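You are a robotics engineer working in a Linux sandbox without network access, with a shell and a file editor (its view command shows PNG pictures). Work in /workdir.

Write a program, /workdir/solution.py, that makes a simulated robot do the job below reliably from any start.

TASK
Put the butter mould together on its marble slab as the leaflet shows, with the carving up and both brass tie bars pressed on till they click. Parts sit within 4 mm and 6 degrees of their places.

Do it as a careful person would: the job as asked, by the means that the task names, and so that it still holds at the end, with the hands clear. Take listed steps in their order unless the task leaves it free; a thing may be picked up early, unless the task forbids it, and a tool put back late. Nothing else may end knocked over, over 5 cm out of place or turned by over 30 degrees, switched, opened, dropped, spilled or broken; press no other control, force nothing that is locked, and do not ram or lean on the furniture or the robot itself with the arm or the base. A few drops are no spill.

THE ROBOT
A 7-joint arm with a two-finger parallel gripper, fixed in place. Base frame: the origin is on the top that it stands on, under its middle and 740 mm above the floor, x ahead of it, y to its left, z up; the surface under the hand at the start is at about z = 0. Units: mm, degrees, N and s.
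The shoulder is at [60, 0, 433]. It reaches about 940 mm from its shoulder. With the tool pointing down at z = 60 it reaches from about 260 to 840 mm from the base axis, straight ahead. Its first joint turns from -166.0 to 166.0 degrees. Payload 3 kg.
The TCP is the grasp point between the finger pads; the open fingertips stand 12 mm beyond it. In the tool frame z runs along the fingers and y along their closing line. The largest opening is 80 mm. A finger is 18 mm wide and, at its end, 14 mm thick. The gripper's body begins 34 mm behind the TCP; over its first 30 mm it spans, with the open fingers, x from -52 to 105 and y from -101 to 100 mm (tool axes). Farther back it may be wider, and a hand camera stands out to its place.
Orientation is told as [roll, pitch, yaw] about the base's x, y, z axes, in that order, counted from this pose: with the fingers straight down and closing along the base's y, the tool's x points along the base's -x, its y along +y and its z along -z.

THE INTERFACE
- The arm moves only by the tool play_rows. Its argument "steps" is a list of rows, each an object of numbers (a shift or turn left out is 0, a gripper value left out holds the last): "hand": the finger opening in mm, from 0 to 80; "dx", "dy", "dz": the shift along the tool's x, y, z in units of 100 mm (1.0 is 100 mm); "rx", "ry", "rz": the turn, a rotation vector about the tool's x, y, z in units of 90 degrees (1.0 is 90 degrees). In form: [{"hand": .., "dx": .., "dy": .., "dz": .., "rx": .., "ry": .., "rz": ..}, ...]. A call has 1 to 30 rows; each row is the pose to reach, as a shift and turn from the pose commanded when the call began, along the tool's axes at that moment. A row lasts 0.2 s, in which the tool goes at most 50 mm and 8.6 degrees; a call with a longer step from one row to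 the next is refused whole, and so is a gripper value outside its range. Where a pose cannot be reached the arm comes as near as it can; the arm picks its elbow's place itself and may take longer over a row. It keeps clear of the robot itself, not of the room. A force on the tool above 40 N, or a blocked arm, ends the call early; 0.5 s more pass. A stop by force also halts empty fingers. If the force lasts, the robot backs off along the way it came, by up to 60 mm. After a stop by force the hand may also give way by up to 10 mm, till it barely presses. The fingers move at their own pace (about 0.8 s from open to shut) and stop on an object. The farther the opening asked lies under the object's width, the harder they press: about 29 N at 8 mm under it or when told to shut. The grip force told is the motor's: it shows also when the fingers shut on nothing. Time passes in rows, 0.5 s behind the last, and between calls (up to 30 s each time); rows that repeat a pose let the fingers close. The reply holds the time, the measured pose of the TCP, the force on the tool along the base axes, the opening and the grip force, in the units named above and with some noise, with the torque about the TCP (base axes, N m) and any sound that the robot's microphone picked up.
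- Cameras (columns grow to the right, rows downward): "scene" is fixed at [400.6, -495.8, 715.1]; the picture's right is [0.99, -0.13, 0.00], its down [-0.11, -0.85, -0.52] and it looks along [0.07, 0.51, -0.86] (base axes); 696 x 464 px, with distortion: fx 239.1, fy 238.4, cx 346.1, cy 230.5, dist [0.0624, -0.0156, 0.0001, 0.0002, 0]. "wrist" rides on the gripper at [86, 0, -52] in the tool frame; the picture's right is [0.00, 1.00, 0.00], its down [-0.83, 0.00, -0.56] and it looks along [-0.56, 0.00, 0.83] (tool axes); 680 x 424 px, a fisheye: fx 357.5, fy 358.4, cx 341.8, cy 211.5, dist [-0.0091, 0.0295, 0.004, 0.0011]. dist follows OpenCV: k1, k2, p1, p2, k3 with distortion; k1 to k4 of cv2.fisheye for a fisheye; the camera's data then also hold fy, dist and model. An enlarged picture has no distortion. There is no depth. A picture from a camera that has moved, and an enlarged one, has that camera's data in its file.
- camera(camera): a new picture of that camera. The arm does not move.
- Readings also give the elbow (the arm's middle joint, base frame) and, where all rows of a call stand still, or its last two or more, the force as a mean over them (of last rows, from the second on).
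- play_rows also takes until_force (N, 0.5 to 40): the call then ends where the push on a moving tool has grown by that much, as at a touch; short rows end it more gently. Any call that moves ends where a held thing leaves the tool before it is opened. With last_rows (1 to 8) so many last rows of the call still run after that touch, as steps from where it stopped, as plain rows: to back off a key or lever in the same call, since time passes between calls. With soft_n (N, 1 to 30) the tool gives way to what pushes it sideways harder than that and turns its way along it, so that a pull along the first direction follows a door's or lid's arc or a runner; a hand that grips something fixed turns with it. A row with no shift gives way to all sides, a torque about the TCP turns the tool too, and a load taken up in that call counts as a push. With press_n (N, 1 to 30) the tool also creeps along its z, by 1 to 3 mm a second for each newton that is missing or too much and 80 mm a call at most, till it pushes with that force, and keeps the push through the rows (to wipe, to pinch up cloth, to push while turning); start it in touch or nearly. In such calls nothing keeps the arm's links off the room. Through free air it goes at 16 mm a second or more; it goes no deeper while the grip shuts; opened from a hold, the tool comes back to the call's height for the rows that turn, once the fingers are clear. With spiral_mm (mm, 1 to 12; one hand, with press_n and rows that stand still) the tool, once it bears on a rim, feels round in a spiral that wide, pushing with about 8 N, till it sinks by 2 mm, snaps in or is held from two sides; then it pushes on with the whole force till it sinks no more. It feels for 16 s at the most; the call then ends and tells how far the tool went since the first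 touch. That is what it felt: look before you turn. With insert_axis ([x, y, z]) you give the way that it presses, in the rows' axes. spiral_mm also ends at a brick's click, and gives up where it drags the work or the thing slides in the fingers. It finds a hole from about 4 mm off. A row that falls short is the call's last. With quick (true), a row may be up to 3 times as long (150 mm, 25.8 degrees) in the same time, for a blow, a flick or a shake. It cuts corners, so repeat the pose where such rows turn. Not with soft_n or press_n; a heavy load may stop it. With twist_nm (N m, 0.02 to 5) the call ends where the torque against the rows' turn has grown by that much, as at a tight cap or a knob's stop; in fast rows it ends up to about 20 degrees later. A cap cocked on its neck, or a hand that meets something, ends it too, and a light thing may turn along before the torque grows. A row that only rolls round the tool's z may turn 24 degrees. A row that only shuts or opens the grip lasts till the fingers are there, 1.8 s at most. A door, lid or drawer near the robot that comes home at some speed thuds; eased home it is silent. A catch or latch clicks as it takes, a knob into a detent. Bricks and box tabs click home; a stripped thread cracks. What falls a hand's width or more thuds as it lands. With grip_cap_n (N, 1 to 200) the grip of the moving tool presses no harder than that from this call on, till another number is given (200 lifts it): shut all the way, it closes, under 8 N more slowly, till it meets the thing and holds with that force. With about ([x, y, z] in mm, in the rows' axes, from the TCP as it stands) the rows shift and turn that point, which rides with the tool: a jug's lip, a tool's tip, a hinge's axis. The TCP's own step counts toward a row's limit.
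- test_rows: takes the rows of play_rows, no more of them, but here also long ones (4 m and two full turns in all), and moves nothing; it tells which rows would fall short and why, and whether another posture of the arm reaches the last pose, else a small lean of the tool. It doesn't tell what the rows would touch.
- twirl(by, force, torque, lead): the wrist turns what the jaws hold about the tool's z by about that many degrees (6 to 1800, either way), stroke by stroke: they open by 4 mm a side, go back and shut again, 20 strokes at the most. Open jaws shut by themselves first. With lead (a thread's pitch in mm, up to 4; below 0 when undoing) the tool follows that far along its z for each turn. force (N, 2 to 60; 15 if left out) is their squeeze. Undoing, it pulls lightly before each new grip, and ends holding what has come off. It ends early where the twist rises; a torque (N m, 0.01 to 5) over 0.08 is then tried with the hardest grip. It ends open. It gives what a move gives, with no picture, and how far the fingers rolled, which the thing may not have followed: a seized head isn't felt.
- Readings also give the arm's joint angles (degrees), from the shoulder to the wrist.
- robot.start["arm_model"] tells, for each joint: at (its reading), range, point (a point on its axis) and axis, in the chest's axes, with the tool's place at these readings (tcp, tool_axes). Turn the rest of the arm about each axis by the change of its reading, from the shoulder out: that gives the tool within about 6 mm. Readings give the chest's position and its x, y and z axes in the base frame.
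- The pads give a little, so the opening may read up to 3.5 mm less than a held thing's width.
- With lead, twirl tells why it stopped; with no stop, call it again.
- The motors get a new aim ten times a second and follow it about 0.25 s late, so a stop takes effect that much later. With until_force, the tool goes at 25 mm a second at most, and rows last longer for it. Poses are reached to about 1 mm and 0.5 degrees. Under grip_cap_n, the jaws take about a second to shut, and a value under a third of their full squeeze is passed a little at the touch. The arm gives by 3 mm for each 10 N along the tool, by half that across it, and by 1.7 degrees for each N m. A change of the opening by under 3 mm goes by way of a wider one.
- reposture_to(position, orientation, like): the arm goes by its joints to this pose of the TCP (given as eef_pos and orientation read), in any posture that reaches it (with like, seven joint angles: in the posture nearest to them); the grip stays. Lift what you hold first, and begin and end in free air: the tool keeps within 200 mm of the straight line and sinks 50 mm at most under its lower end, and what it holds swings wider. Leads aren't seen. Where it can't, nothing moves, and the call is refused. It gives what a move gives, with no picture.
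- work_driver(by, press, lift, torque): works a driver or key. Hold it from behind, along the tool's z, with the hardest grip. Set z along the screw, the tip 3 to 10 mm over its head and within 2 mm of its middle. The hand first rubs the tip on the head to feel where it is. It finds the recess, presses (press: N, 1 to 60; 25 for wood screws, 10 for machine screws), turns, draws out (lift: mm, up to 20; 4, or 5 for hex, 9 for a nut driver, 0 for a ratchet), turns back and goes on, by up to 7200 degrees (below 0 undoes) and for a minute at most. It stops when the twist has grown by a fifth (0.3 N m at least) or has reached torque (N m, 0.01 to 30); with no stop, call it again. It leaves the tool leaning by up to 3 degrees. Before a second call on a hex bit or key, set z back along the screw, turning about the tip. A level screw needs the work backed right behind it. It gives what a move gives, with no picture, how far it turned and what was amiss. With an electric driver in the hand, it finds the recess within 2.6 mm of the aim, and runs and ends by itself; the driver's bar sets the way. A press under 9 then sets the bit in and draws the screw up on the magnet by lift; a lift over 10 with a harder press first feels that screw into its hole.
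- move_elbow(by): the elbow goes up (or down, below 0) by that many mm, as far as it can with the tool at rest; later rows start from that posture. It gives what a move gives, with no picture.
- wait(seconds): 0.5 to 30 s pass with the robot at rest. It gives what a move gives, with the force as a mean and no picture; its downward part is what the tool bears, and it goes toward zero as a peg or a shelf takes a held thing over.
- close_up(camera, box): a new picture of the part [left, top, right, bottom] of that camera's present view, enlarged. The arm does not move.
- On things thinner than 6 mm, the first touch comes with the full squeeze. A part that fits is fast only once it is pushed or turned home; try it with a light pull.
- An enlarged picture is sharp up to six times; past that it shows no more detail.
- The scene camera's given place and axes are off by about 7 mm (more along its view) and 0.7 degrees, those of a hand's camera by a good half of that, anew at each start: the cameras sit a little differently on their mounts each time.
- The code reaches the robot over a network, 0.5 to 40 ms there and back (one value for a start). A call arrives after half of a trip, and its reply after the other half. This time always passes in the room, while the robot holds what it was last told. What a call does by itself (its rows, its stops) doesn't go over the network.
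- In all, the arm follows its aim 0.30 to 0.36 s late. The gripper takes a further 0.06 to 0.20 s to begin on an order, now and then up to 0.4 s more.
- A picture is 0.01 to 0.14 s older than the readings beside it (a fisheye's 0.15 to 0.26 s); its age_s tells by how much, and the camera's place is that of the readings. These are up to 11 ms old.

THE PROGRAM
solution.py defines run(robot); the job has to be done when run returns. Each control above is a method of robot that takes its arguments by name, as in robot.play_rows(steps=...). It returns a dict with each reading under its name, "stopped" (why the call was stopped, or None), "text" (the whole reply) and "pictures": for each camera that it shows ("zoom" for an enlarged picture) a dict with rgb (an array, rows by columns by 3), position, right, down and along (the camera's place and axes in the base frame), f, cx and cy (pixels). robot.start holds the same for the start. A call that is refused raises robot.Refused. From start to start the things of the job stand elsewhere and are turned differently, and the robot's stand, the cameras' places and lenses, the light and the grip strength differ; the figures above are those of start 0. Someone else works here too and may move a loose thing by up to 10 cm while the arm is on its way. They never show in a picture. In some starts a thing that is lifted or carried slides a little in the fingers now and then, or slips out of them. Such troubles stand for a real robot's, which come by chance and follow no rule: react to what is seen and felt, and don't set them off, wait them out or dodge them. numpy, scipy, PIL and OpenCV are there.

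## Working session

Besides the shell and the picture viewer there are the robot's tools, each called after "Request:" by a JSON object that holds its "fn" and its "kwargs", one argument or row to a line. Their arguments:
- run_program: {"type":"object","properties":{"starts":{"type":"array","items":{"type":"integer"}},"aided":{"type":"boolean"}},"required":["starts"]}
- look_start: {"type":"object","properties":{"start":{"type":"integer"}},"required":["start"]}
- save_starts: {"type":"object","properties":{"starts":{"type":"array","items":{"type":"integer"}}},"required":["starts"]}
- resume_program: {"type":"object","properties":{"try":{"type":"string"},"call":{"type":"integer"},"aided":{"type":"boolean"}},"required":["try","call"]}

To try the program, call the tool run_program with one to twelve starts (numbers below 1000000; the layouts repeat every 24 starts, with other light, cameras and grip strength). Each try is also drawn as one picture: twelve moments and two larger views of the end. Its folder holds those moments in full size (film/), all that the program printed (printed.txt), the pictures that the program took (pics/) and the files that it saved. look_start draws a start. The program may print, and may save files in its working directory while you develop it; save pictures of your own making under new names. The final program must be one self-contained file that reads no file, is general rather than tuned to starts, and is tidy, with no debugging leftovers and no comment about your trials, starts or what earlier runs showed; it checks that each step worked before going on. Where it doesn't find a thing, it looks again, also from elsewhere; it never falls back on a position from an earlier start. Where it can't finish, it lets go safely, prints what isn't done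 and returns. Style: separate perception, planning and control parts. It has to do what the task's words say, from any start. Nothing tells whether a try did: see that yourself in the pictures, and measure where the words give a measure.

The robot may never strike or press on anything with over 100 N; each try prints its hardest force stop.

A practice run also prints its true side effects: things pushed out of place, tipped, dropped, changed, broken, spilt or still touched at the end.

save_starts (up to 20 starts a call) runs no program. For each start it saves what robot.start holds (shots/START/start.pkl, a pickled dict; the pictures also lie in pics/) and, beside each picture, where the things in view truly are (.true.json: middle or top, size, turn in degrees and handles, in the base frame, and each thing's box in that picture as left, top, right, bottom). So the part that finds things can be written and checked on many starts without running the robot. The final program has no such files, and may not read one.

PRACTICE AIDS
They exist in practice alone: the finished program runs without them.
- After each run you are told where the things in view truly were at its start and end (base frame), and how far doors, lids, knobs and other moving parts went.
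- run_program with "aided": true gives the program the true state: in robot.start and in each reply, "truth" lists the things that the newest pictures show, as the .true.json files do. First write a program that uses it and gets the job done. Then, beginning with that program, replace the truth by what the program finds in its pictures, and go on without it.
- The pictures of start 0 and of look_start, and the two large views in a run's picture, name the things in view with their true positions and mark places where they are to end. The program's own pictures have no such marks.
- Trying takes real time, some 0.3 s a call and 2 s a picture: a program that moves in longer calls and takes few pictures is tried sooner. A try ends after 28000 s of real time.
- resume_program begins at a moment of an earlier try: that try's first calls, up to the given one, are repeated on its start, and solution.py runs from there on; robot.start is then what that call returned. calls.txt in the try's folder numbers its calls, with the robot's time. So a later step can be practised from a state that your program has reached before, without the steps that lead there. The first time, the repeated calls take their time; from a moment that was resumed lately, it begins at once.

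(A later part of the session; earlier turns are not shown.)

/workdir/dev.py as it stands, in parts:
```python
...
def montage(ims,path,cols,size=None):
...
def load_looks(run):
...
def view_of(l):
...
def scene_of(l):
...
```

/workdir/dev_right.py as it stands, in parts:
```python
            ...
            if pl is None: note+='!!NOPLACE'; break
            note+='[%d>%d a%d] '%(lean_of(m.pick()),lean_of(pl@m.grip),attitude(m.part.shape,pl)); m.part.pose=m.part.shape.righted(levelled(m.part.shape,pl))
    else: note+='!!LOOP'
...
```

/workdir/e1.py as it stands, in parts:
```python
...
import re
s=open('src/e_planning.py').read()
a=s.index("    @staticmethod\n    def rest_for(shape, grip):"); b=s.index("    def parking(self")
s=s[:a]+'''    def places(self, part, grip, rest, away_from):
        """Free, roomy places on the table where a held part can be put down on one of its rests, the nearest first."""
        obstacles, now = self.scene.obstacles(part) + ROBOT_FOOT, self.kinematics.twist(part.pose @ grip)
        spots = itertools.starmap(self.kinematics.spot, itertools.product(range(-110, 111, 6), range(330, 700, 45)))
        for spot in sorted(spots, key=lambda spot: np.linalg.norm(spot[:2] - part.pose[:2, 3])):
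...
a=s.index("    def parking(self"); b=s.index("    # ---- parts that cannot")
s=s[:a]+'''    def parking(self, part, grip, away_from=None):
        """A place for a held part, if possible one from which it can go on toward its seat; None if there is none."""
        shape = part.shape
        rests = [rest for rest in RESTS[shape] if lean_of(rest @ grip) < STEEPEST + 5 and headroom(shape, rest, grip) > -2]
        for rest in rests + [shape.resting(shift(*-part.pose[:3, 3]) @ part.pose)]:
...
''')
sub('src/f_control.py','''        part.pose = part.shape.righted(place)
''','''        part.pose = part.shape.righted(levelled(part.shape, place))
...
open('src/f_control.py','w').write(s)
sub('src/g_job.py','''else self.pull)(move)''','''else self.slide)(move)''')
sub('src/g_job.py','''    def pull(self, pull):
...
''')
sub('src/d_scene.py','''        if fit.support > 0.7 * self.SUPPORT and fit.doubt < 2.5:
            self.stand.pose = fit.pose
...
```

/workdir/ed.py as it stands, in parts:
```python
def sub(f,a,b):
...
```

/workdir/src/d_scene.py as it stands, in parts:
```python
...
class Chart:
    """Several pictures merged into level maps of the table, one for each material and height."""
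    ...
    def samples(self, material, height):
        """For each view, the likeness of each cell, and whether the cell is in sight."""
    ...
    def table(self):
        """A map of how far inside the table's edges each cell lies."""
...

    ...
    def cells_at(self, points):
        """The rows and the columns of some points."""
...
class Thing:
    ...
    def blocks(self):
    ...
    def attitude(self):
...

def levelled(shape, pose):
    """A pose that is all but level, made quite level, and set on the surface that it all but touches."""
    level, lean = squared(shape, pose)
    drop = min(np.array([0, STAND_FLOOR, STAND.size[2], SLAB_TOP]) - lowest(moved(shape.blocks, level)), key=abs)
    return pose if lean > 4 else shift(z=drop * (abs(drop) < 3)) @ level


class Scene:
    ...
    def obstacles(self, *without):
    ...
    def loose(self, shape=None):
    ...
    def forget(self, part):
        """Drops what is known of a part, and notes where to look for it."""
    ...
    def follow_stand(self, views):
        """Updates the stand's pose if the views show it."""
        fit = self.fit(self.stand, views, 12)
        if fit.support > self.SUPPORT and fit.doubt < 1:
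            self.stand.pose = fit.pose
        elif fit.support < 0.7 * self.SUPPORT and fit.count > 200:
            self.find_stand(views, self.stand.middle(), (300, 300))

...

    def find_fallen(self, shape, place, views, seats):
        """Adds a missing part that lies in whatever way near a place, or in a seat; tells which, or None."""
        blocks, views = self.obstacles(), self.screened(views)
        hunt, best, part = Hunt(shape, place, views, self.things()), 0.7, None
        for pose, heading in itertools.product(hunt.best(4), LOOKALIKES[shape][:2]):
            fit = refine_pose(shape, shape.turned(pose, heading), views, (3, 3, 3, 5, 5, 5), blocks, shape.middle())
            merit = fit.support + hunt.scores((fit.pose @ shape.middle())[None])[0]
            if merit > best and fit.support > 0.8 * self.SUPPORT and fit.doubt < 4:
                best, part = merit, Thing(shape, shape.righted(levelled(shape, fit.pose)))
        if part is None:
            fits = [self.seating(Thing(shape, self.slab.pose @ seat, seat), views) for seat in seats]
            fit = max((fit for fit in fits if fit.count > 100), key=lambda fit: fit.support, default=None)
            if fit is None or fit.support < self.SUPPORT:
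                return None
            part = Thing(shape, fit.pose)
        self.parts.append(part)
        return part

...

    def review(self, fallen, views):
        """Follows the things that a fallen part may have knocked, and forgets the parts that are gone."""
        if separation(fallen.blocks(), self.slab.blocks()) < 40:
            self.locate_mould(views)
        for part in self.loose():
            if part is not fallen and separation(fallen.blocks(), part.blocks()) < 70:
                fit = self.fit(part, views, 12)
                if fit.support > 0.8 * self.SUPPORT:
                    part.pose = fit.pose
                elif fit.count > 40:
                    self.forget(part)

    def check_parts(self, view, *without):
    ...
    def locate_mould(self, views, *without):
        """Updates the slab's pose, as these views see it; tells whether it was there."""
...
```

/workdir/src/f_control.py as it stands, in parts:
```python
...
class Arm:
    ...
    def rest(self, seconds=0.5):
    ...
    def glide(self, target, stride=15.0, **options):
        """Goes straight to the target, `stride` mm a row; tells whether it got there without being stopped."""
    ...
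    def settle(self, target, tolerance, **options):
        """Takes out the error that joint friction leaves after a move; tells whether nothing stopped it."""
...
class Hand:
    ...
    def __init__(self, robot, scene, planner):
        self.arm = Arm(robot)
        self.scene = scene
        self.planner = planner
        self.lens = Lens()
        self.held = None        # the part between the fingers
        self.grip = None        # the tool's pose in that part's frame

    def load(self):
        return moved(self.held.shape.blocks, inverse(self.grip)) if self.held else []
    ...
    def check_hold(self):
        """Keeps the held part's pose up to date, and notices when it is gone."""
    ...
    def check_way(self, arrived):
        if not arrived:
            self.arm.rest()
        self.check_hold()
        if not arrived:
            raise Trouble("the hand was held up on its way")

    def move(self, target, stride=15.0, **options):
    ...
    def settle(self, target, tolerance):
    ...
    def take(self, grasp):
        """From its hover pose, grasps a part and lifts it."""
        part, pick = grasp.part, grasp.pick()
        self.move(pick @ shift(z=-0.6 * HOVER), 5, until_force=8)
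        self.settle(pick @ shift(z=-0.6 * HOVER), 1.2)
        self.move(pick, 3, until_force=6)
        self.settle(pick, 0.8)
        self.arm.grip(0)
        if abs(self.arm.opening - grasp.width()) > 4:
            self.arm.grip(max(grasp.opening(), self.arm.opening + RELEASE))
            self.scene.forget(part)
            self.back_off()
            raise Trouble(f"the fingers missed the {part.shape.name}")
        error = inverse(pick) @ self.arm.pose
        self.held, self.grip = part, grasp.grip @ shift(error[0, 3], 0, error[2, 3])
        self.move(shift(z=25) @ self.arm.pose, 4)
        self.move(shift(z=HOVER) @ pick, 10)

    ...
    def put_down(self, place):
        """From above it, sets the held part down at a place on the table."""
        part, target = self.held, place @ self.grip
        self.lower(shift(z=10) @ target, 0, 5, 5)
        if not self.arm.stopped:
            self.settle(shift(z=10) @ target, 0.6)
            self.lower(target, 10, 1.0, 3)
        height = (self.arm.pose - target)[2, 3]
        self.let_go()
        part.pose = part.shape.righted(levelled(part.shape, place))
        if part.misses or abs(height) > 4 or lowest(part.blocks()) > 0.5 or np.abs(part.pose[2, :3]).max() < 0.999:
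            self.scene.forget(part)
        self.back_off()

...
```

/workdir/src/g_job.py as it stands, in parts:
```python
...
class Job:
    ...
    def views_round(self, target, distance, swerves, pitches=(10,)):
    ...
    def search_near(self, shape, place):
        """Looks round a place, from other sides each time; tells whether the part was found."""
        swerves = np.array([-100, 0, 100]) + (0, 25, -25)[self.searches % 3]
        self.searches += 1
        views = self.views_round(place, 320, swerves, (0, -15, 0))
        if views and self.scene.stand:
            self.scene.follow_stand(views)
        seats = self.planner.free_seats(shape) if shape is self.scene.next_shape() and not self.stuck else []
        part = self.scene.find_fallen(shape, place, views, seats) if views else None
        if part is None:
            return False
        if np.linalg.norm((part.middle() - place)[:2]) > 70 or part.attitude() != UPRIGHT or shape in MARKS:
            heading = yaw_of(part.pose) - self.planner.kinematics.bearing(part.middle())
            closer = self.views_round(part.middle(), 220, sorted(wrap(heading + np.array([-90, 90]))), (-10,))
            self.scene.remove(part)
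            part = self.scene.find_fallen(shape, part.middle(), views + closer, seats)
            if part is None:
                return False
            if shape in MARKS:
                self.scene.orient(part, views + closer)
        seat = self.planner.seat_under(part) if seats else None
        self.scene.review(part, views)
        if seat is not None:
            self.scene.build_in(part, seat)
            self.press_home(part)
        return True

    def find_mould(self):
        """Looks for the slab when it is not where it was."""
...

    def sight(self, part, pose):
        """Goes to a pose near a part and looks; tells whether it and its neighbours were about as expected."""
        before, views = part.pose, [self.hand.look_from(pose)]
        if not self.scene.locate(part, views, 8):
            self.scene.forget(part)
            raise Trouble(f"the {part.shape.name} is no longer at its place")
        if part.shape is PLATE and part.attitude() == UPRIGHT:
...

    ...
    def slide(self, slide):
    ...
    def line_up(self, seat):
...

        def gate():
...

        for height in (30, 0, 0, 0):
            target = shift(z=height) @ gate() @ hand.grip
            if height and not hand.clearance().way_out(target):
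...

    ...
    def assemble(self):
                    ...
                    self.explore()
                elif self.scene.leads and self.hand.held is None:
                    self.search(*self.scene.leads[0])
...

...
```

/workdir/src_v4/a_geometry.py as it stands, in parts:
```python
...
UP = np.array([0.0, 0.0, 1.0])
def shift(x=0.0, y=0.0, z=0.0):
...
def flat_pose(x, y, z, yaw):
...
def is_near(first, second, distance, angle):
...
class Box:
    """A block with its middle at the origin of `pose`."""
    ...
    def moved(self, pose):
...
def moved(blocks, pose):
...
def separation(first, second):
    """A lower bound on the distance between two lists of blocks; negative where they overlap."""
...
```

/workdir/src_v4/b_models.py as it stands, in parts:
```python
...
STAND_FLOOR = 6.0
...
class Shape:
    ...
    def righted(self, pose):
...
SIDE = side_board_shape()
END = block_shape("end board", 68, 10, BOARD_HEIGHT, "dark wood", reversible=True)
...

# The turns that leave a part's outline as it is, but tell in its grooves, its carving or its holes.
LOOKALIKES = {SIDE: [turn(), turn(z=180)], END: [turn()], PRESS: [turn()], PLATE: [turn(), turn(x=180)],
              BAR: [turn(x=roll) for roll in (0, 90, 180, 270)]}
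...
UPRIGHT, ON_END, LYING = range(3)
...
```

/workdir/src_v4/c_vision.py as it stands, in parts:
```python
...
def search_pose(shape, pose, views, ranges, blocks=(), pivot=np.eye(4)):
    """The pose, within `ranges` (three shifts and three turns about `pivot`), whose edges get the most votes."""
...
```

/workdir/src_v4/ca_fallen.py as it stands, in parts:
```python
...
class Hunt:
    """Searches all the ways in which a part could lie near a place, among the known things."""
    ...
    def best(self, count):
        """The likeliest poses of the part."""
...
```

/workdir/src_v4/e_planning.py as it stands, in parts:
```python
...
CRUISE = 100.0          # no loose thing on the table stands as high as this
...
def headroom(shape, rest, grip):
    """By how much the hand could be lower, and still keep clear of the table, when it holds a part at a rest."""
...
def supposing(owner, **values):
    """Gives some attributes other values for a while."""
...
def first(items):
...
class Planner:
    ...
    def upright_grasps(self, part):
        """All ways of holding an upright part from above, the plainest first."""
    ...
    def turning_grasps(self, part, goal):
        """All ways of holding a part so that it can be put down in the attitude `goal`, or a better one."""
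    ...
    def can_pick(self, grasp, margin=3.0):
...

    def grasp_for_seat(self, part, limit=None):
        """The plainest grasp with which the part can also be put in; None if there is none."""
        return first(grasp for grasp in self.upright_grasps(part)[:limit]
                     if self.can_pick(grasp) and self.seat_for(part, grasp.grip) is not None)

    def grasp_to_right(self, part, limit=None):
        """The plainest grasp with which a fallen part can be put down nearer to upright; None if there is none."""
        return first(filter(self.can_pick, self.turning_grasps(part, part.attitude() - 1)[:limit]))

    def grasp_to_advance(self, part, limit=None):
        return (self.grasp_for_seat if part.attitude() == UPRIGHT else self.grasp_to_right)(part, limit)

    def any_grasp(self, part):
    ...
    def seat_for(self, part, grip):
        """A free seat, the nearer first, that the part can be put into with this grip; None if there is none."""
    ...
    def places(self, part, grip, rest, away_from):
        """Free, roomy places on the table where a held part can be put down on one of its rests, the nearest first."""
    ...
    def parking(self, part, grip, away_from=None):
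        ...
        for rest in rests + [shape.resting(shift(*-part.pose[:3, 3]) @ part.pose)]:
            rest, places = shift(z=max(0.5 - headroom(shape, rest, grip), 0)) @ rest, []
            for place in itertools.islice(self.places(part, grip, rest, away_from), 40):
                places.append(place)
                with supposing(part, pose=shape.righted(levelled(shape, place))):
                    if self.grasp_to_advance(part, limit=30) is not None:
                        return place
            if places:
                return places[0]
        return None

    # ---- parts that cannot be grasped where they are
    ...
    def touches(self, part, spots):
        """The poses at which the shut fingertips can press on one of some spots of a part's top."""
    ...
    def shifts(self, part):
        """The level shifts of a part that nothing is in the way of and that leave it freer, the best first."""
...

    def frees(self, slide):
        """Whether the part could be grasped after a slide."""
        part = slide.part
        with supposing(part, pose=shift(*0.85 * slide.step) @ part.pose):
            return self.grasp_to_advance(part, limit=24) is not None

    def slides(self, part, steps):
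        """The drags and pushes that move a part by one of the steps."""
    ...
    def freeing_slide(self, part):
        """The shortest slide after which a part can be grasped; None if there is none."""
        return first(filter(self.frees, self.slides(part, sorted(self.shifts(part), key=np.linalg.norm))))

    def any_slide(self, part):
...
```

View /workdir/v/a.png

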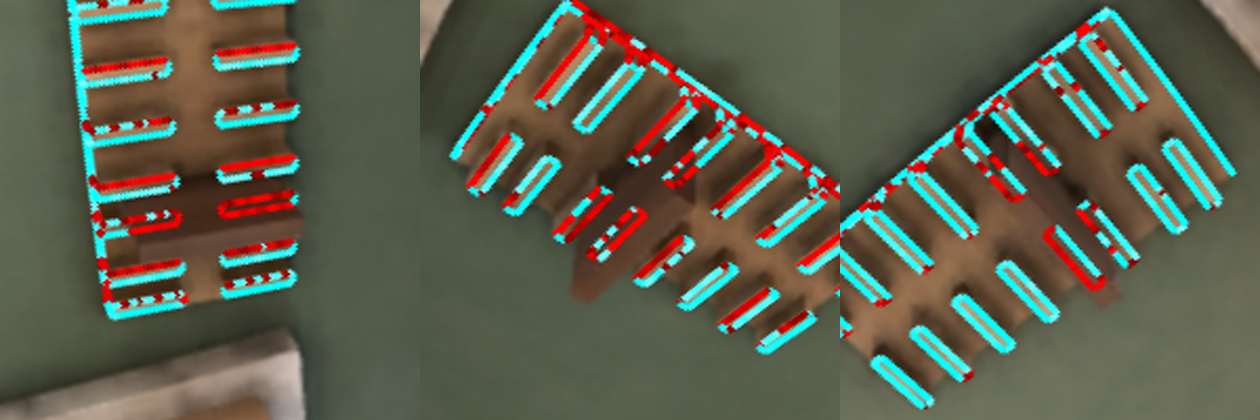

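```bash
cd /workdir && sed -n 140,330p src/c_vision.py; cat ed.py; cat src/a_geometry.py
```

```text
        keep &= ~((facing > 1 / shape.size[2]) & (facing < 0.06)).any(axis=0)
        keep &= ~drawn | (focal * facing[0] > 2.2 * np.linalg.norm(eye - points, axis=1))
        for block in shape.blocks:
            keep &= ~block.hides(eye, points, -0.2)
        rounded = shape.rounding * (np.where(outline[:, None], across, unit(face + other)) - face - other)
        return (points + rounded * ~drawn[:, None])[keep], along[keep], across[keep], outline[keep]

    @staticmethod
    def _rods(shape, eye):
        """The same for both flanks of the rods."""
        rods = shape.rods[np.abs(unit(eye - shape.rods[:, :3])[:, 2]) < 0.97]
        across = unit(np.cross(UP, eye - rods[:, :3]))
        rods, across = np.r_[rods, rods], np.r_[across, -across]
        return rods[:, :3] + rods[:, 3:] * across, np.tile(UP, (len(rods), 1)), across, np.ones(len(rods), bool)

    @staticmethod
    def _knob(height, radius, half_height, eye):
        """The same for the outline of a knob."""
        radii = np.array([radius, radius, half_height])
        sight = (eye - height * UP) / radii
        first = unit(np.cross(sight, (0.6, 0.8, 0)))
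        angles = np.linspace(0, 2 * np.pi, 48, endpoint=False)[:, None]
        ring = np.cos(angles) * first + np.sin(angles) * np.cross(unit(sight), first)
        rim = sight / (sight @ sight) + np.sqrt(1 - 1 / (sight @ sight)) * ring
        return height * UP + rim * radii, unit(np.cross(sight, ring) * radii), unit(rim / radii), np.ones(48, bool)

    def _measure(self, material, tangent, reach):
        """Edge strength (0 to 1) over the offsets, in pixels; the part's colour must lie just inside."""
        self.half = int(np.ceil((reach * self.scale.max() + 4) / self.STEP))
        self.offsets = np.arange(-self.half, self.half + 1) * self.STEP
        line = self.pixels[:, None] + self.offsets[:, None] * self.normals[:, None]
        colours = np.mean([self.view.colours(line + k * (self.scale[:, None] * tangent)[:, None])
                           for k in np.linspace(-0.8, 0.8, 5)], axis=0)
        change = ndimage.gaussian_filter1d(colours, 1.5, axis=1, order=1) / self.STEP
        grey = change.mean(axis=2, keepdims=True)
        self.change = np.linalg.norm(grey + 2.5 * (change - grey), axis=2) / np.sqrt(3)
        contrast = self.change / (20 + np.median(colours.mean(axis=2), axis=1, keepdims=True))
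        like = likeness(material, colours, self.view.lens)
        self.strength = contrast ** 2 / (contrast ** 2 + 0.02 ** 2) * (0.25 + 0.75 * np.roll(like, 5, axis=1))
        self.bounding = 1 - 0.4 * self.outline[:, None] * np.roll(like, -5, axis=1)
        self.strength *= self.view.contains(line)
        self.peaks = (self.change >= np.roll(self.change, 1, axis=1)) & (self.change > np.roll(self.change, -1, axis=1))
        self.peaks[:, :2] = self.peaks[:, -2:] = False

    def displacement(self, pose, mount=None):
        """How far, in pixels, each edge point lies along its line when the part has this pose."""
        return ((self.view.project(transform(pose, self.points), mount) - self.pixels) * self.normals).sum(axis=1)

    def votes(self, trials, slope, weights, slack):
        """For each trial step of the pose, the weighted sum of the edge strengths near where it puts the points."""
        width = int(2 * slack * np.median(self.scale) / self.STEP) | 1
        ridge = ndimage.maximum_filter1d(self.strength * self.peaks * self.bounding, width, axis=1)
        ridge = ndimage.uniform_filter1d(ridge, width, axis=1) * weights[:, None]
        return sum(line.take(np.rint(trials @ rate / self.STEP).astype(int) + self.half, mode="clip")
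                   for line, rate in zip(ridge, slope))

    def match(self, displacement, tolerance):
        """The offset and the strength of the best edge near each displacement."""
        spread = np.maximum(tolerance * self.scale, 1.0)[:, None]
        merit = self.peaks * self.strength * np.sqrt(self.change)
        merit = merit * np.exp(-0.5 * ((self.offsets - displacement[:, None]) / spread) ** 2)
        rows, best = np.arange(self.count), np.clip(merit.argmax(axis=1), 1, 2 * self.half - 1)
        before, here, after = (self.change[rows, best + k] for k in (-1, 0, 1))
        fraction = np.clip(0.5 * (before - after) / np.minimum(before - 2 * here + after, -1e-6), -1, 1)
        found = self.offsets[best] + fraction * self.STEP
        near = np.clip(1 - ((found - displacement) / (2 * spread[:, 0])) ** 2, 0, 1) ** 2
        return found, self.strength[rows, best] * self.peaks[rows, best] * near


def slopes(function, size):
    """The value of a function at zero and its derivatives there."""
    value = function(np.zeros(size))
    return value, np.stack([(function(0.01 * step) - value) / 0.01 for step in np.eye(size)], axis=-1)


@dataclass
class Fit:
    pose: np.ndarray
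    support: float = 0.0        # share of the visible edge points that found an edge in the pictures
    count: int = 0              # visible edge points
    doubt: float = np.inf       # how far the part's corners could be off, given the edges that were found
    merit: float = 0.0          # like `support`, but with the rare edges counting more


def make_probes(views, shape, pose, reach, blocks):
    members, probes = [(shape, np.eye(4))] + shape.members, []
    for index, (member, seat) in enumerate(members):
        others = [block for other, place in members[:index] + members[index + 1:]
                  for block in moved(other.blocks, pose @ place)]
        for view in views:
            probes.append(EdgeProbe(view, member, pose @ seat, reach, list(blocks) + others))
            probes[-1].points = transform(seat, probes[-1].points)
    return [probe for probe in probes if probe.count]


def levers(shape):
    """How far a part's ends move for one unit of each of three shifts and three turns."""
    return np.r_[1, 1, 1, np.full(3, np.radians(shape.size[0] / 2))]


def rarity(rates):
    """Weights that let the few edge points at a part's ends hold their own against the many along its sides."""
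    spread = sum(rate.T @ rate for rate in rates) + 4 * np.eye(rates[0].shape[1])
    return [np.einsum("ni,ij,nj->n", rate, np.linalg.inv(spread), rate) for rate in rates]


def search_pose(shape, pose, views, ranges, blocks=(), pivot=np.eye(4)):
    """The pose, within `ranges` (three shifts and three turns about `pivot`), whose edges get the most votes."""
    ranges = np.array(ranges, float)
    travel = ranges * levers(shape)
    probes = make_probes(views, shape, pose, np.linalg.norm(travel[:3]) + travel[3:].max(), blocks)
    if not probes:
        return pose
    step = max(0.8, (np.prod(2 * travel[travel > 0]) / 6000) ** (1 / np.count_nonzero(travel)))
    axes = [np.linspace(-r, r, 2 * int(np.ceil(t / step)) + 1) for r, t in zip(ranges, travel)]
    trials = np.stack(np.meshgrid(*axes), axis=-1).reshape(-1, 6).astype(np.float32)
    rates = [slopes(lambda twist: probe.displacement(nudged(pose, twist, pivot)), 6)[1] for probe in probes]
    weights = rarity([(rate / np.outer(probe.scale, levers(shape)))[:, travel > 0] for probe, rate in zip(probes, rates)])
    votes = sum(probe.votes(trials, np.float32(rate), weight, 0.6 * step)
                for probe, rate, weight in zip(probes, rates, weights))
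    votes = votes * (1 - 0.03 * np.linalg.norm(trials / np.maximum(ranges, 1e-6), axis=1))
    return nudged(pose, trials[votes.argmax()], pivot)


def refine_pose(shape, pose, views, freedom, blocks=(), pivot=np.eye(4)):
    """Pulls the model's edges onto the pictures' edges; `freedom` is the expected error of each coordinate."""
    probes = make_probes(views, shape, pose, 4.0, blocks)
    if not probes:
        return Fit(pose)
    stiffness = np.diag(1 / np.maximum(np.array(freedom, float), 1e-3) ** 2)
    total = np.zeros(6)
    for tolerance in (1.5, 1.0, 0.7, 0.5, 0.4, 0.4):
        normal, pull, weights, rates = stiffness.copy(), -stiffness @ total, [], []
        for probe in probes:
            value, slope = slopes(lambda twist: probe.displacement(nudged(pose, twist, pivot)), 6)
            found, weight = probe.match(value, tolerance)
            weights.append(weight)
            rates.append(slope[:, :3] / probe.scale[:, None])
            weight = weight * np.where(probe.outline, 1.0, 0.5) / (1.0 + (0.7 * probe.scale) ** 2)
            normal += slope.T @ (slope * weight[:, None])
            pull += slope.T @ (weight * (found - value))
        twist = np.linalg.solve(normal, pull)
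        pose, total = nudged(pose, twist, pivot), total + twist
    doubt = np.sqrt(np.diag(np.linalg.inv(normal))) * levers(shape)
    weights = np.concatenate(weights)
    merit = np.average(weights, weights=np.concatenate(rarity(rates)))
    return Fit(pose, weights.mean(), len(weights), doubt.max(), merit)


def fit_lying(shape, pose, views, reach, blocks=()):
    """Locates a thing whose height and tilt are known."""
    swing = min(20.0, 0.7 * np.degrees(reach / (shape.size[0] / 2)))
    level = shape.middle() @ turn(*-rotation_vector(pose))
    pose = search_pose(shape, pose, views, (reach, reach, 0, 0, 0, swing), blocks, level)
    return refine_pose(shape, pose, views, (10, 10, 0, 0, 0, 10), blocks, level)


def calibrate_mount(slab_pose, views, blocks=()):
    """Finds the slab's pose, and the camera's mounting error, from views of the slab from several sides."""
    lens = views[0].lens
    stiffness = np.diag(1 / np.array([20, 20, 10, 4, 4, 8, 0.5, 0.5, 0.5]) ** 2)
    planar = [0, 1, 5]

    def displacement(probe, step):
        twist = np.zeros(6)
        twist[planar] = step[:3]
        return probe.displacement(slab_pose @ nudge(twist), lens.mount + step[3:])

    for tolerance in (2.0, 1.0, 0.6, 0.5, 0.5):
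        normal, pull = stiffness.copy(), -stiffness @ np.r_[0, 0, 0, lens.mount]
        weights = []
        for view in views:
            guess = slab_pose
            if tolerance > 0.9:
                guess = search_pose(SLAB, guess, [view], (7 * tolerance, 7 * tolerance, 0, 0, 0, 2), blocks)
                guess = refine_pose(SLAB, guess, [view], (5, 5, 8, 0, 0, 2), blocks).pose
            for probe in make_probes([view], SLAB, guess, 4.0, blocks):
                found, weight = probe.match(np.zeros(probe.count), min(tolerance, 1.0))
                weights.append(weight)
                weight = weight * np.where(probe.outline, 1.0, 0.3) / (1.0 + (0.7 * probe.scale) ** 2)
                value, slope = slopes(lambda step: displacement(probe, step), 9)
                normal += slope.T @ (slope * weight[:, None])
                pull += slope.T @ (weight * (found - value))
        step = np.linalg.solve(normal, pull)
        slab_pose = slab_pose @ flat_pose(step[0], step[1], 0, step[2])
        lens.mount = lens.mount + step[3:]
    weights = np.concatenate(weights)
    return Fit(slab_pose, float(weights.mean()), len(weights), 0.0)

def sub(f,a,b):
    f='/workdir/'+f; s=open(f).read(); assert s.count(a)==1,(f,a,s.count(a)); open(f,'w').write(s.replace(a,b))
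"""Assembles the butter mould on its marble slab, in the order of the leaflet.

The file has five parts: geometry and part models, perception, planning, control, and the job itself.
Lengths are in mm, angles in degrees, forces in N.  A pose is a 4x4 matrix in the base frame.
"""
import copy
import itertools
from contextlib import contextmanager
from dataclasses import dataclass, field, replace

import cv2
import numpy as np
from scipy import fft, ndimage
from scipy.spatial.transform import Rotation

# ======================================================================================
# Geometry
# ======================================================================================

TOOL_DOWN = np.diag([-1.0, 1.0, -1.0, 1.0])
UP = np.array([0.0, 0.0, 1.0])


def shift(x=0.0, y=0.0, z=0.0):
    pose = np.eye(4)
    pose[:3, 3] = x, y, z
    return pose


def turn(x=0.0, y=0.0, z=0.0):
    """The pose turned by a rotation vector."""
    pose = np.eye(4)
    pose[:3, :3] = cv2.Rodrigues(np.radians([x, y, z], dtype=float))[0]
    return pose


def flat_pose(x, y, z, yaw):
    return shift(x, y, z) @ turn(z=yaw)


def nudge(twist):
    """The pose for three shifts and a rotation vector."""
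    return shift(*twist[:3]) @ turn(*twist[3:])


def inverse(pose):
    back = np.eye(4)
    back[:3, :3] = pose[:3, :3].T
    back[:3, 3] = -pose[:3, :3].T @ pose[:3, 3]
    return back


def nudged(pose, twist, pivot):
    """A pose shifted along and turned about the axes `pivot`, which are given in its own frame."""
    return pose @ pivot @ nudge(twist) @ inverse(pivot)


def transform(pose, points):
    return np.asarray(points, float) @ pose[:3, :3].T + pose[:3, 3]


def rotation_vector(pose):
    return Rotation.from_matrix(pose[:3, :3]).as_rotvec(degrees=True)


def yaw_of(pose):
    return np.degrees(np.arctan2(pose[1, 0], pose[0, 0]))


def lean_of(tool):
    """The angle between the fingers and the way down."""
    return np.degrees(np.arccos(np.clip(-tool[2, 2], -1, 1)))


def wrap(angle, period=360.0):
    return (angle + period / 2) % period - period / 2


def gap(first, second):
    """Distance and angle between two poses."""
    step = inverse(first) @ second
    return np.linalg.norm(step[:3, 3]), np.linalg.norm(rotation_vector(step))


def is_near(first, second, distance, angle):
    apart, turned = gap(first, second)
    return apart < distance and turned < angle


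def blend(first, second, share):
    step = inverse(first) @ second
    return first @ shift(*(share * step[:3, 3])) @ turn(*(share * rotation_vector(step)))


def unit(vectors):
    vectors = np.asarray(vectors, float)
    return vectors / np.maximum(np.linalg.norm(vectors, axis=-1, keepdims=True), 1e-9)


@dataclass
class Box:
    """A block with its middle at the origin of `pose`."""
    pose: np.ndarray
    half: np.ndarray

    @staticmethod
    def spanning(xs, ys, zs):
        low, high = np.array([sorted(xs), sorted(ys), sorted(zs)], float).T
        return Box(shift(*(low + high) / 2), (high - low) / 2)

    def moved(self, pose):
        return Box(pose @ self.pose, self.half)

    def corners(self):
        return transform(self.pose, np.array(list(itertools.product((-1, 1), repeat=3))) * self.half)

    def distance(self, points):
        """Signed distance of the points from the surface."""
        beyond = np.abs(transform(inverse(self.pose), points)) - self.half
        return np.linalg.norm(np.maximum(beyond, 0), axis=-1) + np.minimum(beyond.max(axis=-1), 0)

    def entry(self, eye, points, margin=0.0):
        """At what share of its length each line from `eye` through a point enters the block, grown by `margin`."""
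        back = inverse(self.pose)
        origin = transform(back, eye)
        ray = transform(back, points) - origin
        ray[np.abs(ray) < 1e-9] = 1e-9
        first, second = (-self.half - margin - origin) / ray, (self.half + margin - origin) / ray
        enter = np.maximum.reduce(np.moveaxis(np.minimum(first, second), -1, 0).copy())
        leave = np.minimum.reduce(np.moveaxis(np.maximum(first, second), -1, 0).copy())
        return np.where((enter < leave) & (leave > 0), enter, np.inf)

    def hides(self, eye, points, margin):
        return self.entry(eye, points, margin) < 1


def moved(blocks, pose):
    return [block.moved(pose) for block in blocks]


def corners_of(blocks):
    return np.concatenate([block.corners() for block in blocks])


def lowest(blocks):
    return min(block.pose[2, 3] - np.abs(block.pose[2, :3]) @ block.half for block in blocks)


def separation(first, second):
    """A lower bound on the distance between two lists of blocks; negative where they overlap."""
    if not first or not second:
        return np.inf
    poses = [np.array([block.pose for block in blocks]) for blocks in (first, second)]
    halves = [np.array([block.half for block in blocks]) for blocks in (first, second)]
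    own, other = np.broadcast_arrays(poses[0][:, None, :3, :3].swapaxes(-1, -2),
                                     poses[1][None, :, :3, :3].swapaxes(-1, -2))
    crossed = np.cross(own[:, :, :, None], other[:, :, None]).reshape(len(first), len(second), 9, 3)
    axes = np.concatenate([own, other, crossed], axis=2)
    length = np.linalg.norm(axes, axis=-1)
    offset = poses[1][None, :, None, :3, 3] - poses[0][:, None, None, :3, 3]
    apart = np.abs((axes * offset).sum(axis=-1))
    apart -= (np.abs(axes @ own.swapaxes(-1, -2)) * halves[0][:, None, None]).sum(axis=-1)
    apart -= (np.abs(axes @ other.swapaxes(-1, -2)) * halves[1][None, :, None]).sum(axis=-1)
    return np.where(length > 1e-3, apart / np.maximum(length, 1e-3), -np.inf).max(axis=-1).min()
```

```bash
cd /workdir && rm -rf src_v5 && cp -r src src_v5 && cat > e2.py <<'E'
from ed import sub
# slots
sub('src/b_models.py','''# The turns that leave''','''# Where along the stand a board may stand in a slot, whichever way round the stand is.
SLOTS = {SIDE: (-72, -20, 20, 72), END: (-72, -28, 28, 72)}

# The turns that leave''')
sub('src/d_scene.py','''    def find_fallen(self, shape, place, views, seats):''','''    def slots(self, shape, place, views):
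        """The poses that the views suggest for a board in each free slot of the stand near a place."""
        for x in SLOTS.get(shape, ()) if self.stand else ():
            pose = self.stand.pose @ flat_pose(x, 0, STAND_FLOOR, 90)
            free = separation(moved(shape.blocks, pose), self.obstacles(self.stand)) > 0
            if free and np.linalg.norm(pose[:3, 3] - place) < Hunt.REACH:
                yield search_pose(shape, pose, views, (12, 3, 0, 10, 0, 3), self.obstacles())

    def find_fallen(self, shape, place, views, seats):''')
sub('src/d_scene.py','''        for pose, heading in itertools.product(hunt.best(4), LOOKALIKES[shape][:2]):
''','''        guesses = [*hunt.best(4), *self.slots(shape, place, views)]
        for pose, heading in itertools.product(guesses, LOOKALIKES[shape][:2]):
''')
sub('src/d_scene.py','''    def review(self, fallen, views):
        """Follows the things that a fallen part may have knocked, and forgets the parts that are gone."""
        if separation(fallen.blocks(), self.slab.blocks()) < 40:
            self.locate_mould(views)
        for part in self.loose():
            if part is not fallen and separation(fallen.blocks(), part.blocks()) < 70:
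                fit = self.fit(part, views, 12)
                if fit.support > 0.8 * self.SUPPORT:
                    part.pose = fit.pose
                elif fit.count > 40:
                    self.forget(part)
''','''    def review(self, blocks, views, *without):
        """Follows the things near some blocks, and forgets the parts that are gone; False if the slab is gone."""
        for part in self.loose():
            if part not in without and separation(blocks, part.blocks()) < 70:
                fit = self.fit(part, views, 12)
                if fit.support > 0.8 * self.SUPPORT:
                    part.pose = fit.pose
                elif fit.count > 40:
                    self.forget(part)
        return separation(blocks, self.slab.blocks()) > 40 or self.locate_mould(views)
''')
sub('src/d_scene.py','''        """Updates the stand's pose if the views show it."""
        fit = self.fit(self.stand, views, 12)
''','''        """Updates the stand's pose if the views show it."""
        if self.stand is None:
            return
        fit = self.fit(self.stand, views, 12)
''')
sub('src/g_job.py','''        if views and self.scene.stand:
            self.scene.follow_stand(views)
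''','''        self.scene.follow_stand(views)
''')
sub('src/g_job.py','self.scene.review(part, views)','self.scene.review(part.blocks(), views, part)')
sub('src/g_job.py','''    def sight(self, part, pose):''','''    def look_round(self):
        """Looks again at the things round the place where the hand was held up."""
        place, self.hand.held_up = self.hand.held_up * (1, 1, 0) + 20 * UP, None
        views = self.views_round(place, 380, (-70, 70))
        self.scene.follow_stand(views)
        if not self.scene.review([Box(shift(*place), np.full(3, 110.0))], views, self.hand.held):
            self.find_mould()

    def sight(self, part, pose):''')
sub('src/g_job.py','''                elif self.scene.leads and''','''                elif self.hand.held_up is not None:
                    self.look_round()
                elif self.scene.leads and''')
sub('src/g_job.py','''        for height in (30, 0, 0, 0):
''','''        for height in (max(CRUISE + 5 - gate()[2, 3], 30), 0, 0, 0):
''')
sub('src/f_control.py','''        self.grip = None        # the tool's pose in that part's frame
''','''        self.grip = None        # the tool's pose in that part's frame
        self.held_up = None     # the place where it met something, till it has looked there
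''')
sub('src/f_control.py','''        if not arrived:
            self.arm.rest()
        self.check_hold()
''','''        if not arrived:
            self.arm.rest()
            self.held_up = self.arm.pose[:3, 3]
        self.check_hold()
''')
sub('src/f_control.py','''        self.move(pick, 3, until_force=6)
        self.settle(pick, 0.8)
''','''        if self.arm.glide(pick, 3, until_force=6):
            self.arm.settle(pick, 0.8, until_force=8)
        self.check_way(is_near(self.arm.pose, pick, 3.5, 3))
''')
# grasps
sub('src/e_planning.py','''    def grasp_for_seat(self, part, limit=None):
        """The plainest grasp with which the part can also be put in; None if there is none."""
        return first(grasp for grasp in self.upright_grasps(part)[:limit]
                     if self.can_pick(grasp) and self.seat_for(part, grasp.grip) is not None)

    def grasp_to_right(self, part, limit=None):
        """The plainest grasp with which a fallen part can be put down nearer to upright; None if there is none."""
        return first(filter(self.can_pick, self.turning_grasps(part, part.attitude() - 1)[:limit]))

    def grasp_to_advance(self, part, limit=None):
        return (self.grasp_for_seat if part.attitude() == UPRIGHT else self.grasp_to_right)(part, limit)
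''','''    def onward_grasps(self, part, limit=None):
        """The grasps for putting an upright part in, at most `limit` of them, or for righting a fallen one."""
        if part.attitude() == UPRIGHT:
            return self.upright_grasps(part)[:limit]
        return self.turning_grasps(part, part.attitude() - 1)

    def advances(self, grasp):
        """Whether one of those grasps can be made, and an upright part be put in with it."""
        part = grasp.part
        return self.can_pick(grasp) and (part.attitude() != UPRIGHT or self.seat_for(part, grasp.grip) is not None)

    def grasp_to_advance(self, part):
        return first(filter(self.advances, self.onward_grasps(part)))

    def leads_on(self, part, pose, grasps):
        """Whether one of the grasps would advance the part if it lay at this pose."""
        with supposing(part, pose=pose):
            return any(map(self.advances, grasps))
''')
sub('src/e_planning.py','''            rest, places = shift(z=max(0.5 - headroom(shape, rest, grip), 0)) @ rest, []
            for place in itertools.islice(self.places(part, grip, rest, away_from), 40):
                places.append(place)
                with supposing(part, pose=shape.righted(levelled(shape, place))):
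                    if self.grasp_to_advance(part, limit=30) is not None:
                        return place
            if places:
                return places[0]
''','''            rest, places = shift(z=max(0.5 - headroom(shape, rest, grip), 0)) @ rest, []
            with supposing(part, pose=settled(shape, shift(x=500) @ rest)):
                grasps = self.onward_grasps(part, limit=30)
            for place in itertools.islice(self.places(part, grip, rest, away_from), 60):
                places.append(place)
                if self.leads_on(part, settled(shape, place), grasps):
                    return place
            if places:
                return places[-1]
''')
sub('src/e_planning.py','''    def frees(self, slide):
        """Whether the part could be grasped after a slide."""
        part = slide.part
        with supposing(part, pose=shift(*0.85 * slide.step) @ part.pose):
            return self.grasp_to_advance(part, limit=24) is not None

''','')
sub('src/e_planning.py','''        return first(filter(self.frees, self.slides(part, sorted(self.shifts(part), key=np.linalg.norm))))
''','''        grasps = self.onward_grasps(part, limit=24)
        return first(slide for slide in self.slides(part, sorted(self.shifts(part), key=np.linalg.norm))
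                     if self.leads_on(part, shift(*0.85 * slide.step) @ part.pose, grasps))
''')
sub('src/d_scene.py','''def levelled(shape, pose):
    """A pose that is all but level, made quite level, and set on the surface that it all but touches."""''','''def settled(shape, pose):
    """A pose that is all but level, made quite level, and set on the surface that it all but touches."""''')
sub('src/d_scene.py','''    return pose if lean > 4 else shift(z=drop * (abs(drop) < 3)) @ level''','''    return shape.righted(pose if lean > 4 else shift(z=drop * (abs(drop) < 3)) @ level)''')
sub('src/d_scene.py','shape.righted(levelled(shape, fit.pose))','settled(shape, fit.pose)')
sub('src/f_control.py','part.shape.righted(levelled(part.shape, place))','settled(part.shape, place)')
E
python3 e2.py && grep -n "levelled\|grasp_for_seat\|grasp_to_right" src/*.py *.py | grep -v "^solution\|^e2\|^e1" | cut -c1-150
```

```text
dev_plan.py:24:            gs=[g for g in map(P.grasp_for_seat,sc.loose(shape)) if g]
dev_right.py:18:        if part.attitude()==UPRIGHT and P.grasp_for_seat(part): note+='OK'; break
dev_right.py:26:            note+='[%d>%d a%d] '%(lean_of(m.pick()),lean_of(pl@m.grip),attitude(m.part.shape,pl)); m.part.pose=m.part.shape.righted(le
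t14.py:13:    with supposing(part,pose=shape.righted(levelled(shape,place))):
t9.py:7:    t=time.time(); g=P.grasp_to_right(part); print(s,part.shape.name,part.middle(),part.attitude(),h is not None,time.time()-t)
```

```bash
cd /workdir && export OMP_NUM_THREADS=1 OPENBLAS_NUM_THREADS=1; sed -i 's/P.grasp_for_seat/P.grasp_to_advance/; s/m.part.shape.righted(levelled(m.part.shape,pl))/settled(m.part.shape,pl)/' dev_plan.py dev_right.py; (SH=board H=0 python3 dev_fall.py '028*' '024*' > /tmp/f0.txt 2>&1 &  SH=board H=1 python3 dev_fall.py '028*' '024*' > /tmp/f1.txt 2>&1; wait); cat /tmp/f0.txt /tmp/f1.txt
```

```text
028_start51 4 side board 5 ROUGH 3.3 6.0 ([353.0, 342.0, 12.0], 90) [354. 341.   9.]
028_start58 8 end board 3 MISS ([266.0, 461.0, 32.0], 10) None
028_start58 12 end board 3 MISS ([266.0, 461.0, 32.0], 10) None
54 cases, 6.8 s each
028_start51 3 side board 3 ROUGH 3.2 6.0 ([353.0, 342.0, 12.0], 90) [354. 341.   9.]
028_start58 5 end board 3 MISS ([266.0, 461.0, 32.0], 10) None
028_start58 7 end board 3 MISS ([266.0, 461.0, 32.0], 10) None
028_start58 9 end board 3 MISS ([266.0, 461.0, 32.0], 10) None
028_start58 11 end board 3 MISS ([266.0, 461.0, 32.0], 10) None
53 cases, 7.3 s each
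```

```bash
cd /workdir && export OMP_NUM_THREADS=1 OPENBLAS_NUM_THREADS=1; (timeout 500 python3 dev_right.py 11 6 end side bar90 > /tmp/r0.txt 2>&1 &  timeout 500 python3 dev_right.py 12 6 end plate180 press > /tmp/r1.txt 2>&1; wait); cat /tmp/r0.txt /tmp/r1.txt
```

```text
end L3 r261 room 11: [0>0 a2] [45>45 a1] [45>45 a0] OK 10s
side L3 r450 room 9: pull90 !!STUCK 99s
bar90 L14 r312 room 50: [0>0 a2] [24>65 a1] [40>49 a0] OK 9s
end L15 r779 room 10: blocker [0>0 a0] pull29 [45>45 a1] [40>49 a0] OK 136s
side L5 r591 room 100: [40>49 a1] [45>44 a0] OK 5s
bar90 L23 r241 room 34: [30>59 a1] [65>24 a0] OK 3s
end L9 r531 room 7: [4>4 a2] [45>44 a1] [45>44 a0] OK 12s
side L10 r481 room 1: [14>75 a1] [45>45 a0] OK 6s
bar90 L6 r184 room 98: pull30 [45>44 a1] [40>49 a0] OK 34s
end L5 r652 room 7: [54>35 a0] OK 2s
side L0 r396 room 9: [20>70 a1] [45>45 a0] OK 4s
bar90 L21 r167 room 54: [54>35 a1] [40>50 a0] OK 5s
end L3 r174 room 51: pull119 [55>35 a0] OK 40s
side L12 r719 room 42: [19>70 a1] [45>44 a0] OK 5s
bar90 L22 r315 room 2: [0>0 a2] [24>65 a1] [65>24 a0] OK 7s
end L18 r727 room 5: [4>4 a2] [54>35 a0] OK 6s
side L20 r371 room 11: [25>65 a1] [45>45 a0] OK 4s
bar90 L9 r284 room 7: [0>0 a2] [45>45 a1] [40>50 a0] OK 6s
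end L14 r487 room 5: [0>0 a2] [54>35 a0] OK 6s
plate180 L6 r364 room 3: [40>49 a1] [0>0 a1] [40>49 a0] OK 43s
press L18 r395 room 19: push29 [12>65 a0] OK 8s
end L0 r404 room 11: [0>0 a2] [54>35 a0] OK 6s
plate180 L21 r324 room 17: [0>0 a2] [25>65 a1] [0>0 a1] [45>45 a0] OK 46s
press L5 r364 room 68: !!STUCK 7s
end L6 r545 room 18: [0>0 a2] [54>35 a0] OK 7s
plate180 L14 r191 room 19: [5>4 a2] [49>40 a1] [0>0 a1] [40>50 a0] OK 49s
press L8 r284 room 83: !!STUCK 4s
end L23 r642 room 25: [10>10 a2] [45>44 a1] [35>55 a0] OK 10s
plate180 L1 r159 room 20: blocker [10>10 a0] [35>54 a1] [0>0 a1] [45>44 a0] OK 41s
press L1 r267 room 16: [32>44 a0] OK 1s
end L22 r573 room 13: blocker [0>0 a0] [0>0 a2] [50>40 a1] [45>45 a0] OK 24s
plate180 L13 r331 room 16: [0>0 a2] [49>40 a1] [40>50 a0] OK 29s
press L3 r657 room 51: [32>44 a0] OK 0s
end L7 r475 room 3: [4>4 a2] [54>35 a0] OK 6s
plate180 L22 r228 room 12: [10>10 a2] [24>65 a1] [0>0 a1] [40>49 a0] OK 41s
press L22 r328 room 18: blocker [10>10 a0] push119 [27>49 a0] OK 7s
```

```bash
cd /workdir && grep -h "fallen butter\|DROP butter\|butter press slipped" runs/0*/log.txt | cut -c1-150 | head -40; grep -c "slipped out" runs/0*/log.txt | awk -F: '{s+=$2} END {print s}'; cat drop.py
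```

```text
     fallen butter press -> [ 245.2 -109.7    5.9] att 0 up [  0.  -0. 100.] true ([244.0, -110.0, 37.0], 0, [0.0, 74.0])
     fallen butter press -> [ 245.1 -109.9    5.9] att 0 up [ -0.   0. 100.] true ([244.0, -110.0, 37.0], 0, [0.0, 74.0])
     fallen butter press -> [ 124.6 -491.3    5.9] att 0 up [  0.   0. 100.] true ([124.0, -493.0, 37.0], 0, [0.0, 74.0])
     fallen butter press -> [ 386.4 -125.3    5.9] att 0 up [  0.  -0. 100.] true ([386.0, -126.0, 37.0], 0, [0.0, 74.0])
     FORCED DROP butter press at [317.  260.  121.6] room 42 tilt [3.7 3.1 0. ]
Trying again: the butter press slipped out of the fingers
     fallen butter press -> [318.5 260.7   5.9] att 0 up [ -0.   0. 100.] true ([319.0, 261.0, 37.0], 0, [0.0, 74.0])
     fallen butter press -> None true ([417.0, 114.0, 77.0], 0, [40.0, 114.0])
     fallen butter press -> None true ([417.0, 114.0, 77.0], 0, [40.0, 114.0])
     fallen butter press -> None true ([417.0, 114.0, 77.0], 0, [40.0, 114.0])
     fallen butter press -> None true ([417.0, 114.0, 77.0], 0, [40.0, 114.0])
     fallen butter press -> None true ([417.0, 114.0, 77.0], 0, [40.0, 114.0])
     fallen butter press -> None true ([417.0, 114.0, 77.0], 0, [40.0, 114.0])
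     fallen butter press -> None true ([417.0, 114.0, 77.0], 0, [40.0, 114.0])
     fallen butter press -> [915.1 -40.7  29.3] att 0 up [-38. -16.  91.] true ([417.0, 114.0, 77.0], 0, [40.0, 114.0])
     fallen butter press -> None true ([417.0, 114.0, 77.0], 0, [40.0, 114.0])
     fallen butter press -> None true ([417.0, 114.0, 77.0], 0, [40.0, 114.0])
     fallen butter press -> None true ([417.0, 114.0, 77.0], 0, [40.0, 114.0])
     fallen butter press -> [1017.   427.2   16.8] att 0 up [ -2. -46.  89.] true ([417.0, 114.0, 77.0], 0, [40.0, 114.0])
     fallen butter press -> None true ([417.0, 114.0, 77.0], 0, [40.0, 114.0])
     fallen butter press -> None true ([417.0, 114.0, 77.0], 0, [40.0, 114.0])
     fallen butter press -> None true ([417.0, 114.0, 77.0], 0, [40.0, 114.0])
     fallen butter press -> [951.1 -25.7  27.8] att 0 up [ 31. -41.  86.] true ([417.0, 114.0, 77.0], 0, [40.0, 114.0])
     fallen butter press -> None true ([417.0, 114.0, 77.0], 0, [40.0, 114.0])
     fallen butter press -> None true ([417.0, 114.0, 77.0], 0, [40.0, 114.0])
     fallen butter press -> None true ([417.0, 114.0, 77.0], 0, [40.0, 114.0])
     fallen butter press -> None true ([417.0, 114.0, 77.0], 0, [40.0, 114.0])
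     fallen butter press -> None true ([417.0, 114.0, 77.0], 0, [40.0, 114.0])
     fallen butter press -> [923.3 -22.7  32.4] att 0 up [-36. -21.  91.] true ([417.0, 114.0, 77.0], 0, [40.0, 114.0])
     fallen butter press -> None true ([417.0, 114.0, 77.0], 0, [40.0, 114.0])
     fallen butter press -> None true ([417.0, 114.0, 77.0], 0, [40.0, 114.0])
     fallen butter press -> None true ([417.0, 114.0, 77.0], 0, [40.0, 114.0])
     fallen butter press -> [ 351.8 -186.2    5.9] att 0 up [ -0.  -0. 100.] true ([351.0, -185.0, 37.0], 0, [0.0, 74.0])
Trying again: the butter press slipped out of the fingers
     fallen butter press -> [430.7 191.    5.9] att 0 up [ -0.   0. 100.] true ([429.0, 190.0, 37.0], 0, [0.0, 74.0])
     fallen butter press -> [430.6 191.    5.9] att 0 up [ -0.   0. 100.] true ([429.0, 190.0, 37.0], 0, [0.0, 74.0])
108


# ---- DEV ONLY: forced drops
import zlib
_DROP={'rng':None,'left':None,'hand':None,'seen':{}}
_ODDS={'carved plate':0.3,'side board':0.8,'end board':0.6,'tie bar':0.5,'butter press':0.6}
_take=Hand.take
def _take2(self,grasp):
    if _DROP['rng'] is None: _DROP['rng']=np.random.default_rng(zlib.crc32(self.scene.slab.pose.tobytes()))
    r=_DROP['rng']; key=(grasp.part.shape.name,len(self.scene.built())); _DROP['hand']=self; _DROP['left']=None
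    if key not in _DROP['seen'] and sum(_DROP['seen'].values())<4:
        _DROP['seen'][key]=r.random()<_ODDS[key[0]]
        if _DROP['seen'][key]: _DROP['left']=int(r.integers(10,34))
    _take(self,grasp)
Hand.take=_take2
_play=Arm.play
def _play2(self,steps,hand=None,**o):
    H=_DROP['hand']
    if H is None or H.held is None or _DROP['left'] is None or hand is not None or o: return _play(self,steps,hand,**o)
    k=_DROP['left']
    if k>=len(steps): _DROP['left']-=len(steps); return _play(self,steps,hand,**o)
    _DROP['left']=None; r=_DROP['rng']
    if k: _play(self,steps[:k])
    part=moved(H.load(),self.pose); room=separation(part,H.scene.obstacles(H.held)+[TABLE])
    tilt=r.normal(0,1,3)*(7,7,0)*(room>30)
    tilt*=min(1,16/max(np.linalg.norm(tilt),1e-6))
    if tilt.any(): _play(self,[turn(*tilt*s) for s in (.33,.66,1)])
    print('     FORCED DROP %s at %s room %.0f tilt %s'%(H.held.shape.name,self.pose[:3,3],room,tilt))
    _play(self,[np.eye(4)]*3,min(80,self.opening+10)); _play(self,[np.eye(4)]*4,0); self.stopped='forced'
Arm.play=_play2
```

```bash
cd /workdir && export OMP_NUM_THREADS=1 OPENBLAS_NUM_THREADS=1; cat > t16.py <<'E'
from dev import *
ims=[]
for run in sys.argv[1:]:
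    L=load_looks('runs/'+run); sc,_=scene_of(L[20]); views=[view_of(x) for x in L[:10]]
    for v in views: v.lens=view_of(L[20]).lens
    ch=Chart(views); T=ch.table()
    rgb=np.zeros(T.shape+(3,)); cnt=np.zeros(T.shape)
    ch.samples('table',0)
    for v,(px,seen) in zip(views,ch.lookups[0]):
        s=cv2.resize(seen,ch.cells)>0.99; rgb+=cv2.remap(v.rgb,cv2.resize(px,ch.cells),None,cv2.INTER_LINEAR)*s[...,None]; cnt+=s
    im=(rgb/np.maximum(cnt,1)[...,None]).clip(0,255).astype(np.uint8)
    im[(T>-1.5)&(T<1.6)]=(255,0,0)
    for f in pickle.load(open('runs/'+run+'/falls.pkl','rb')):
        r,c=ch.cells_at(f['place'][None]); cv2.circle(im,(int(c[0]),int(r[0])),3,(0,255,255),-1)
    ims.append(im[::-1].copy())
montage(ims,'v/a.png',3)
E
python3 t16.py 028_start58 028_start62 028_start70
```

```text
(no output)
```

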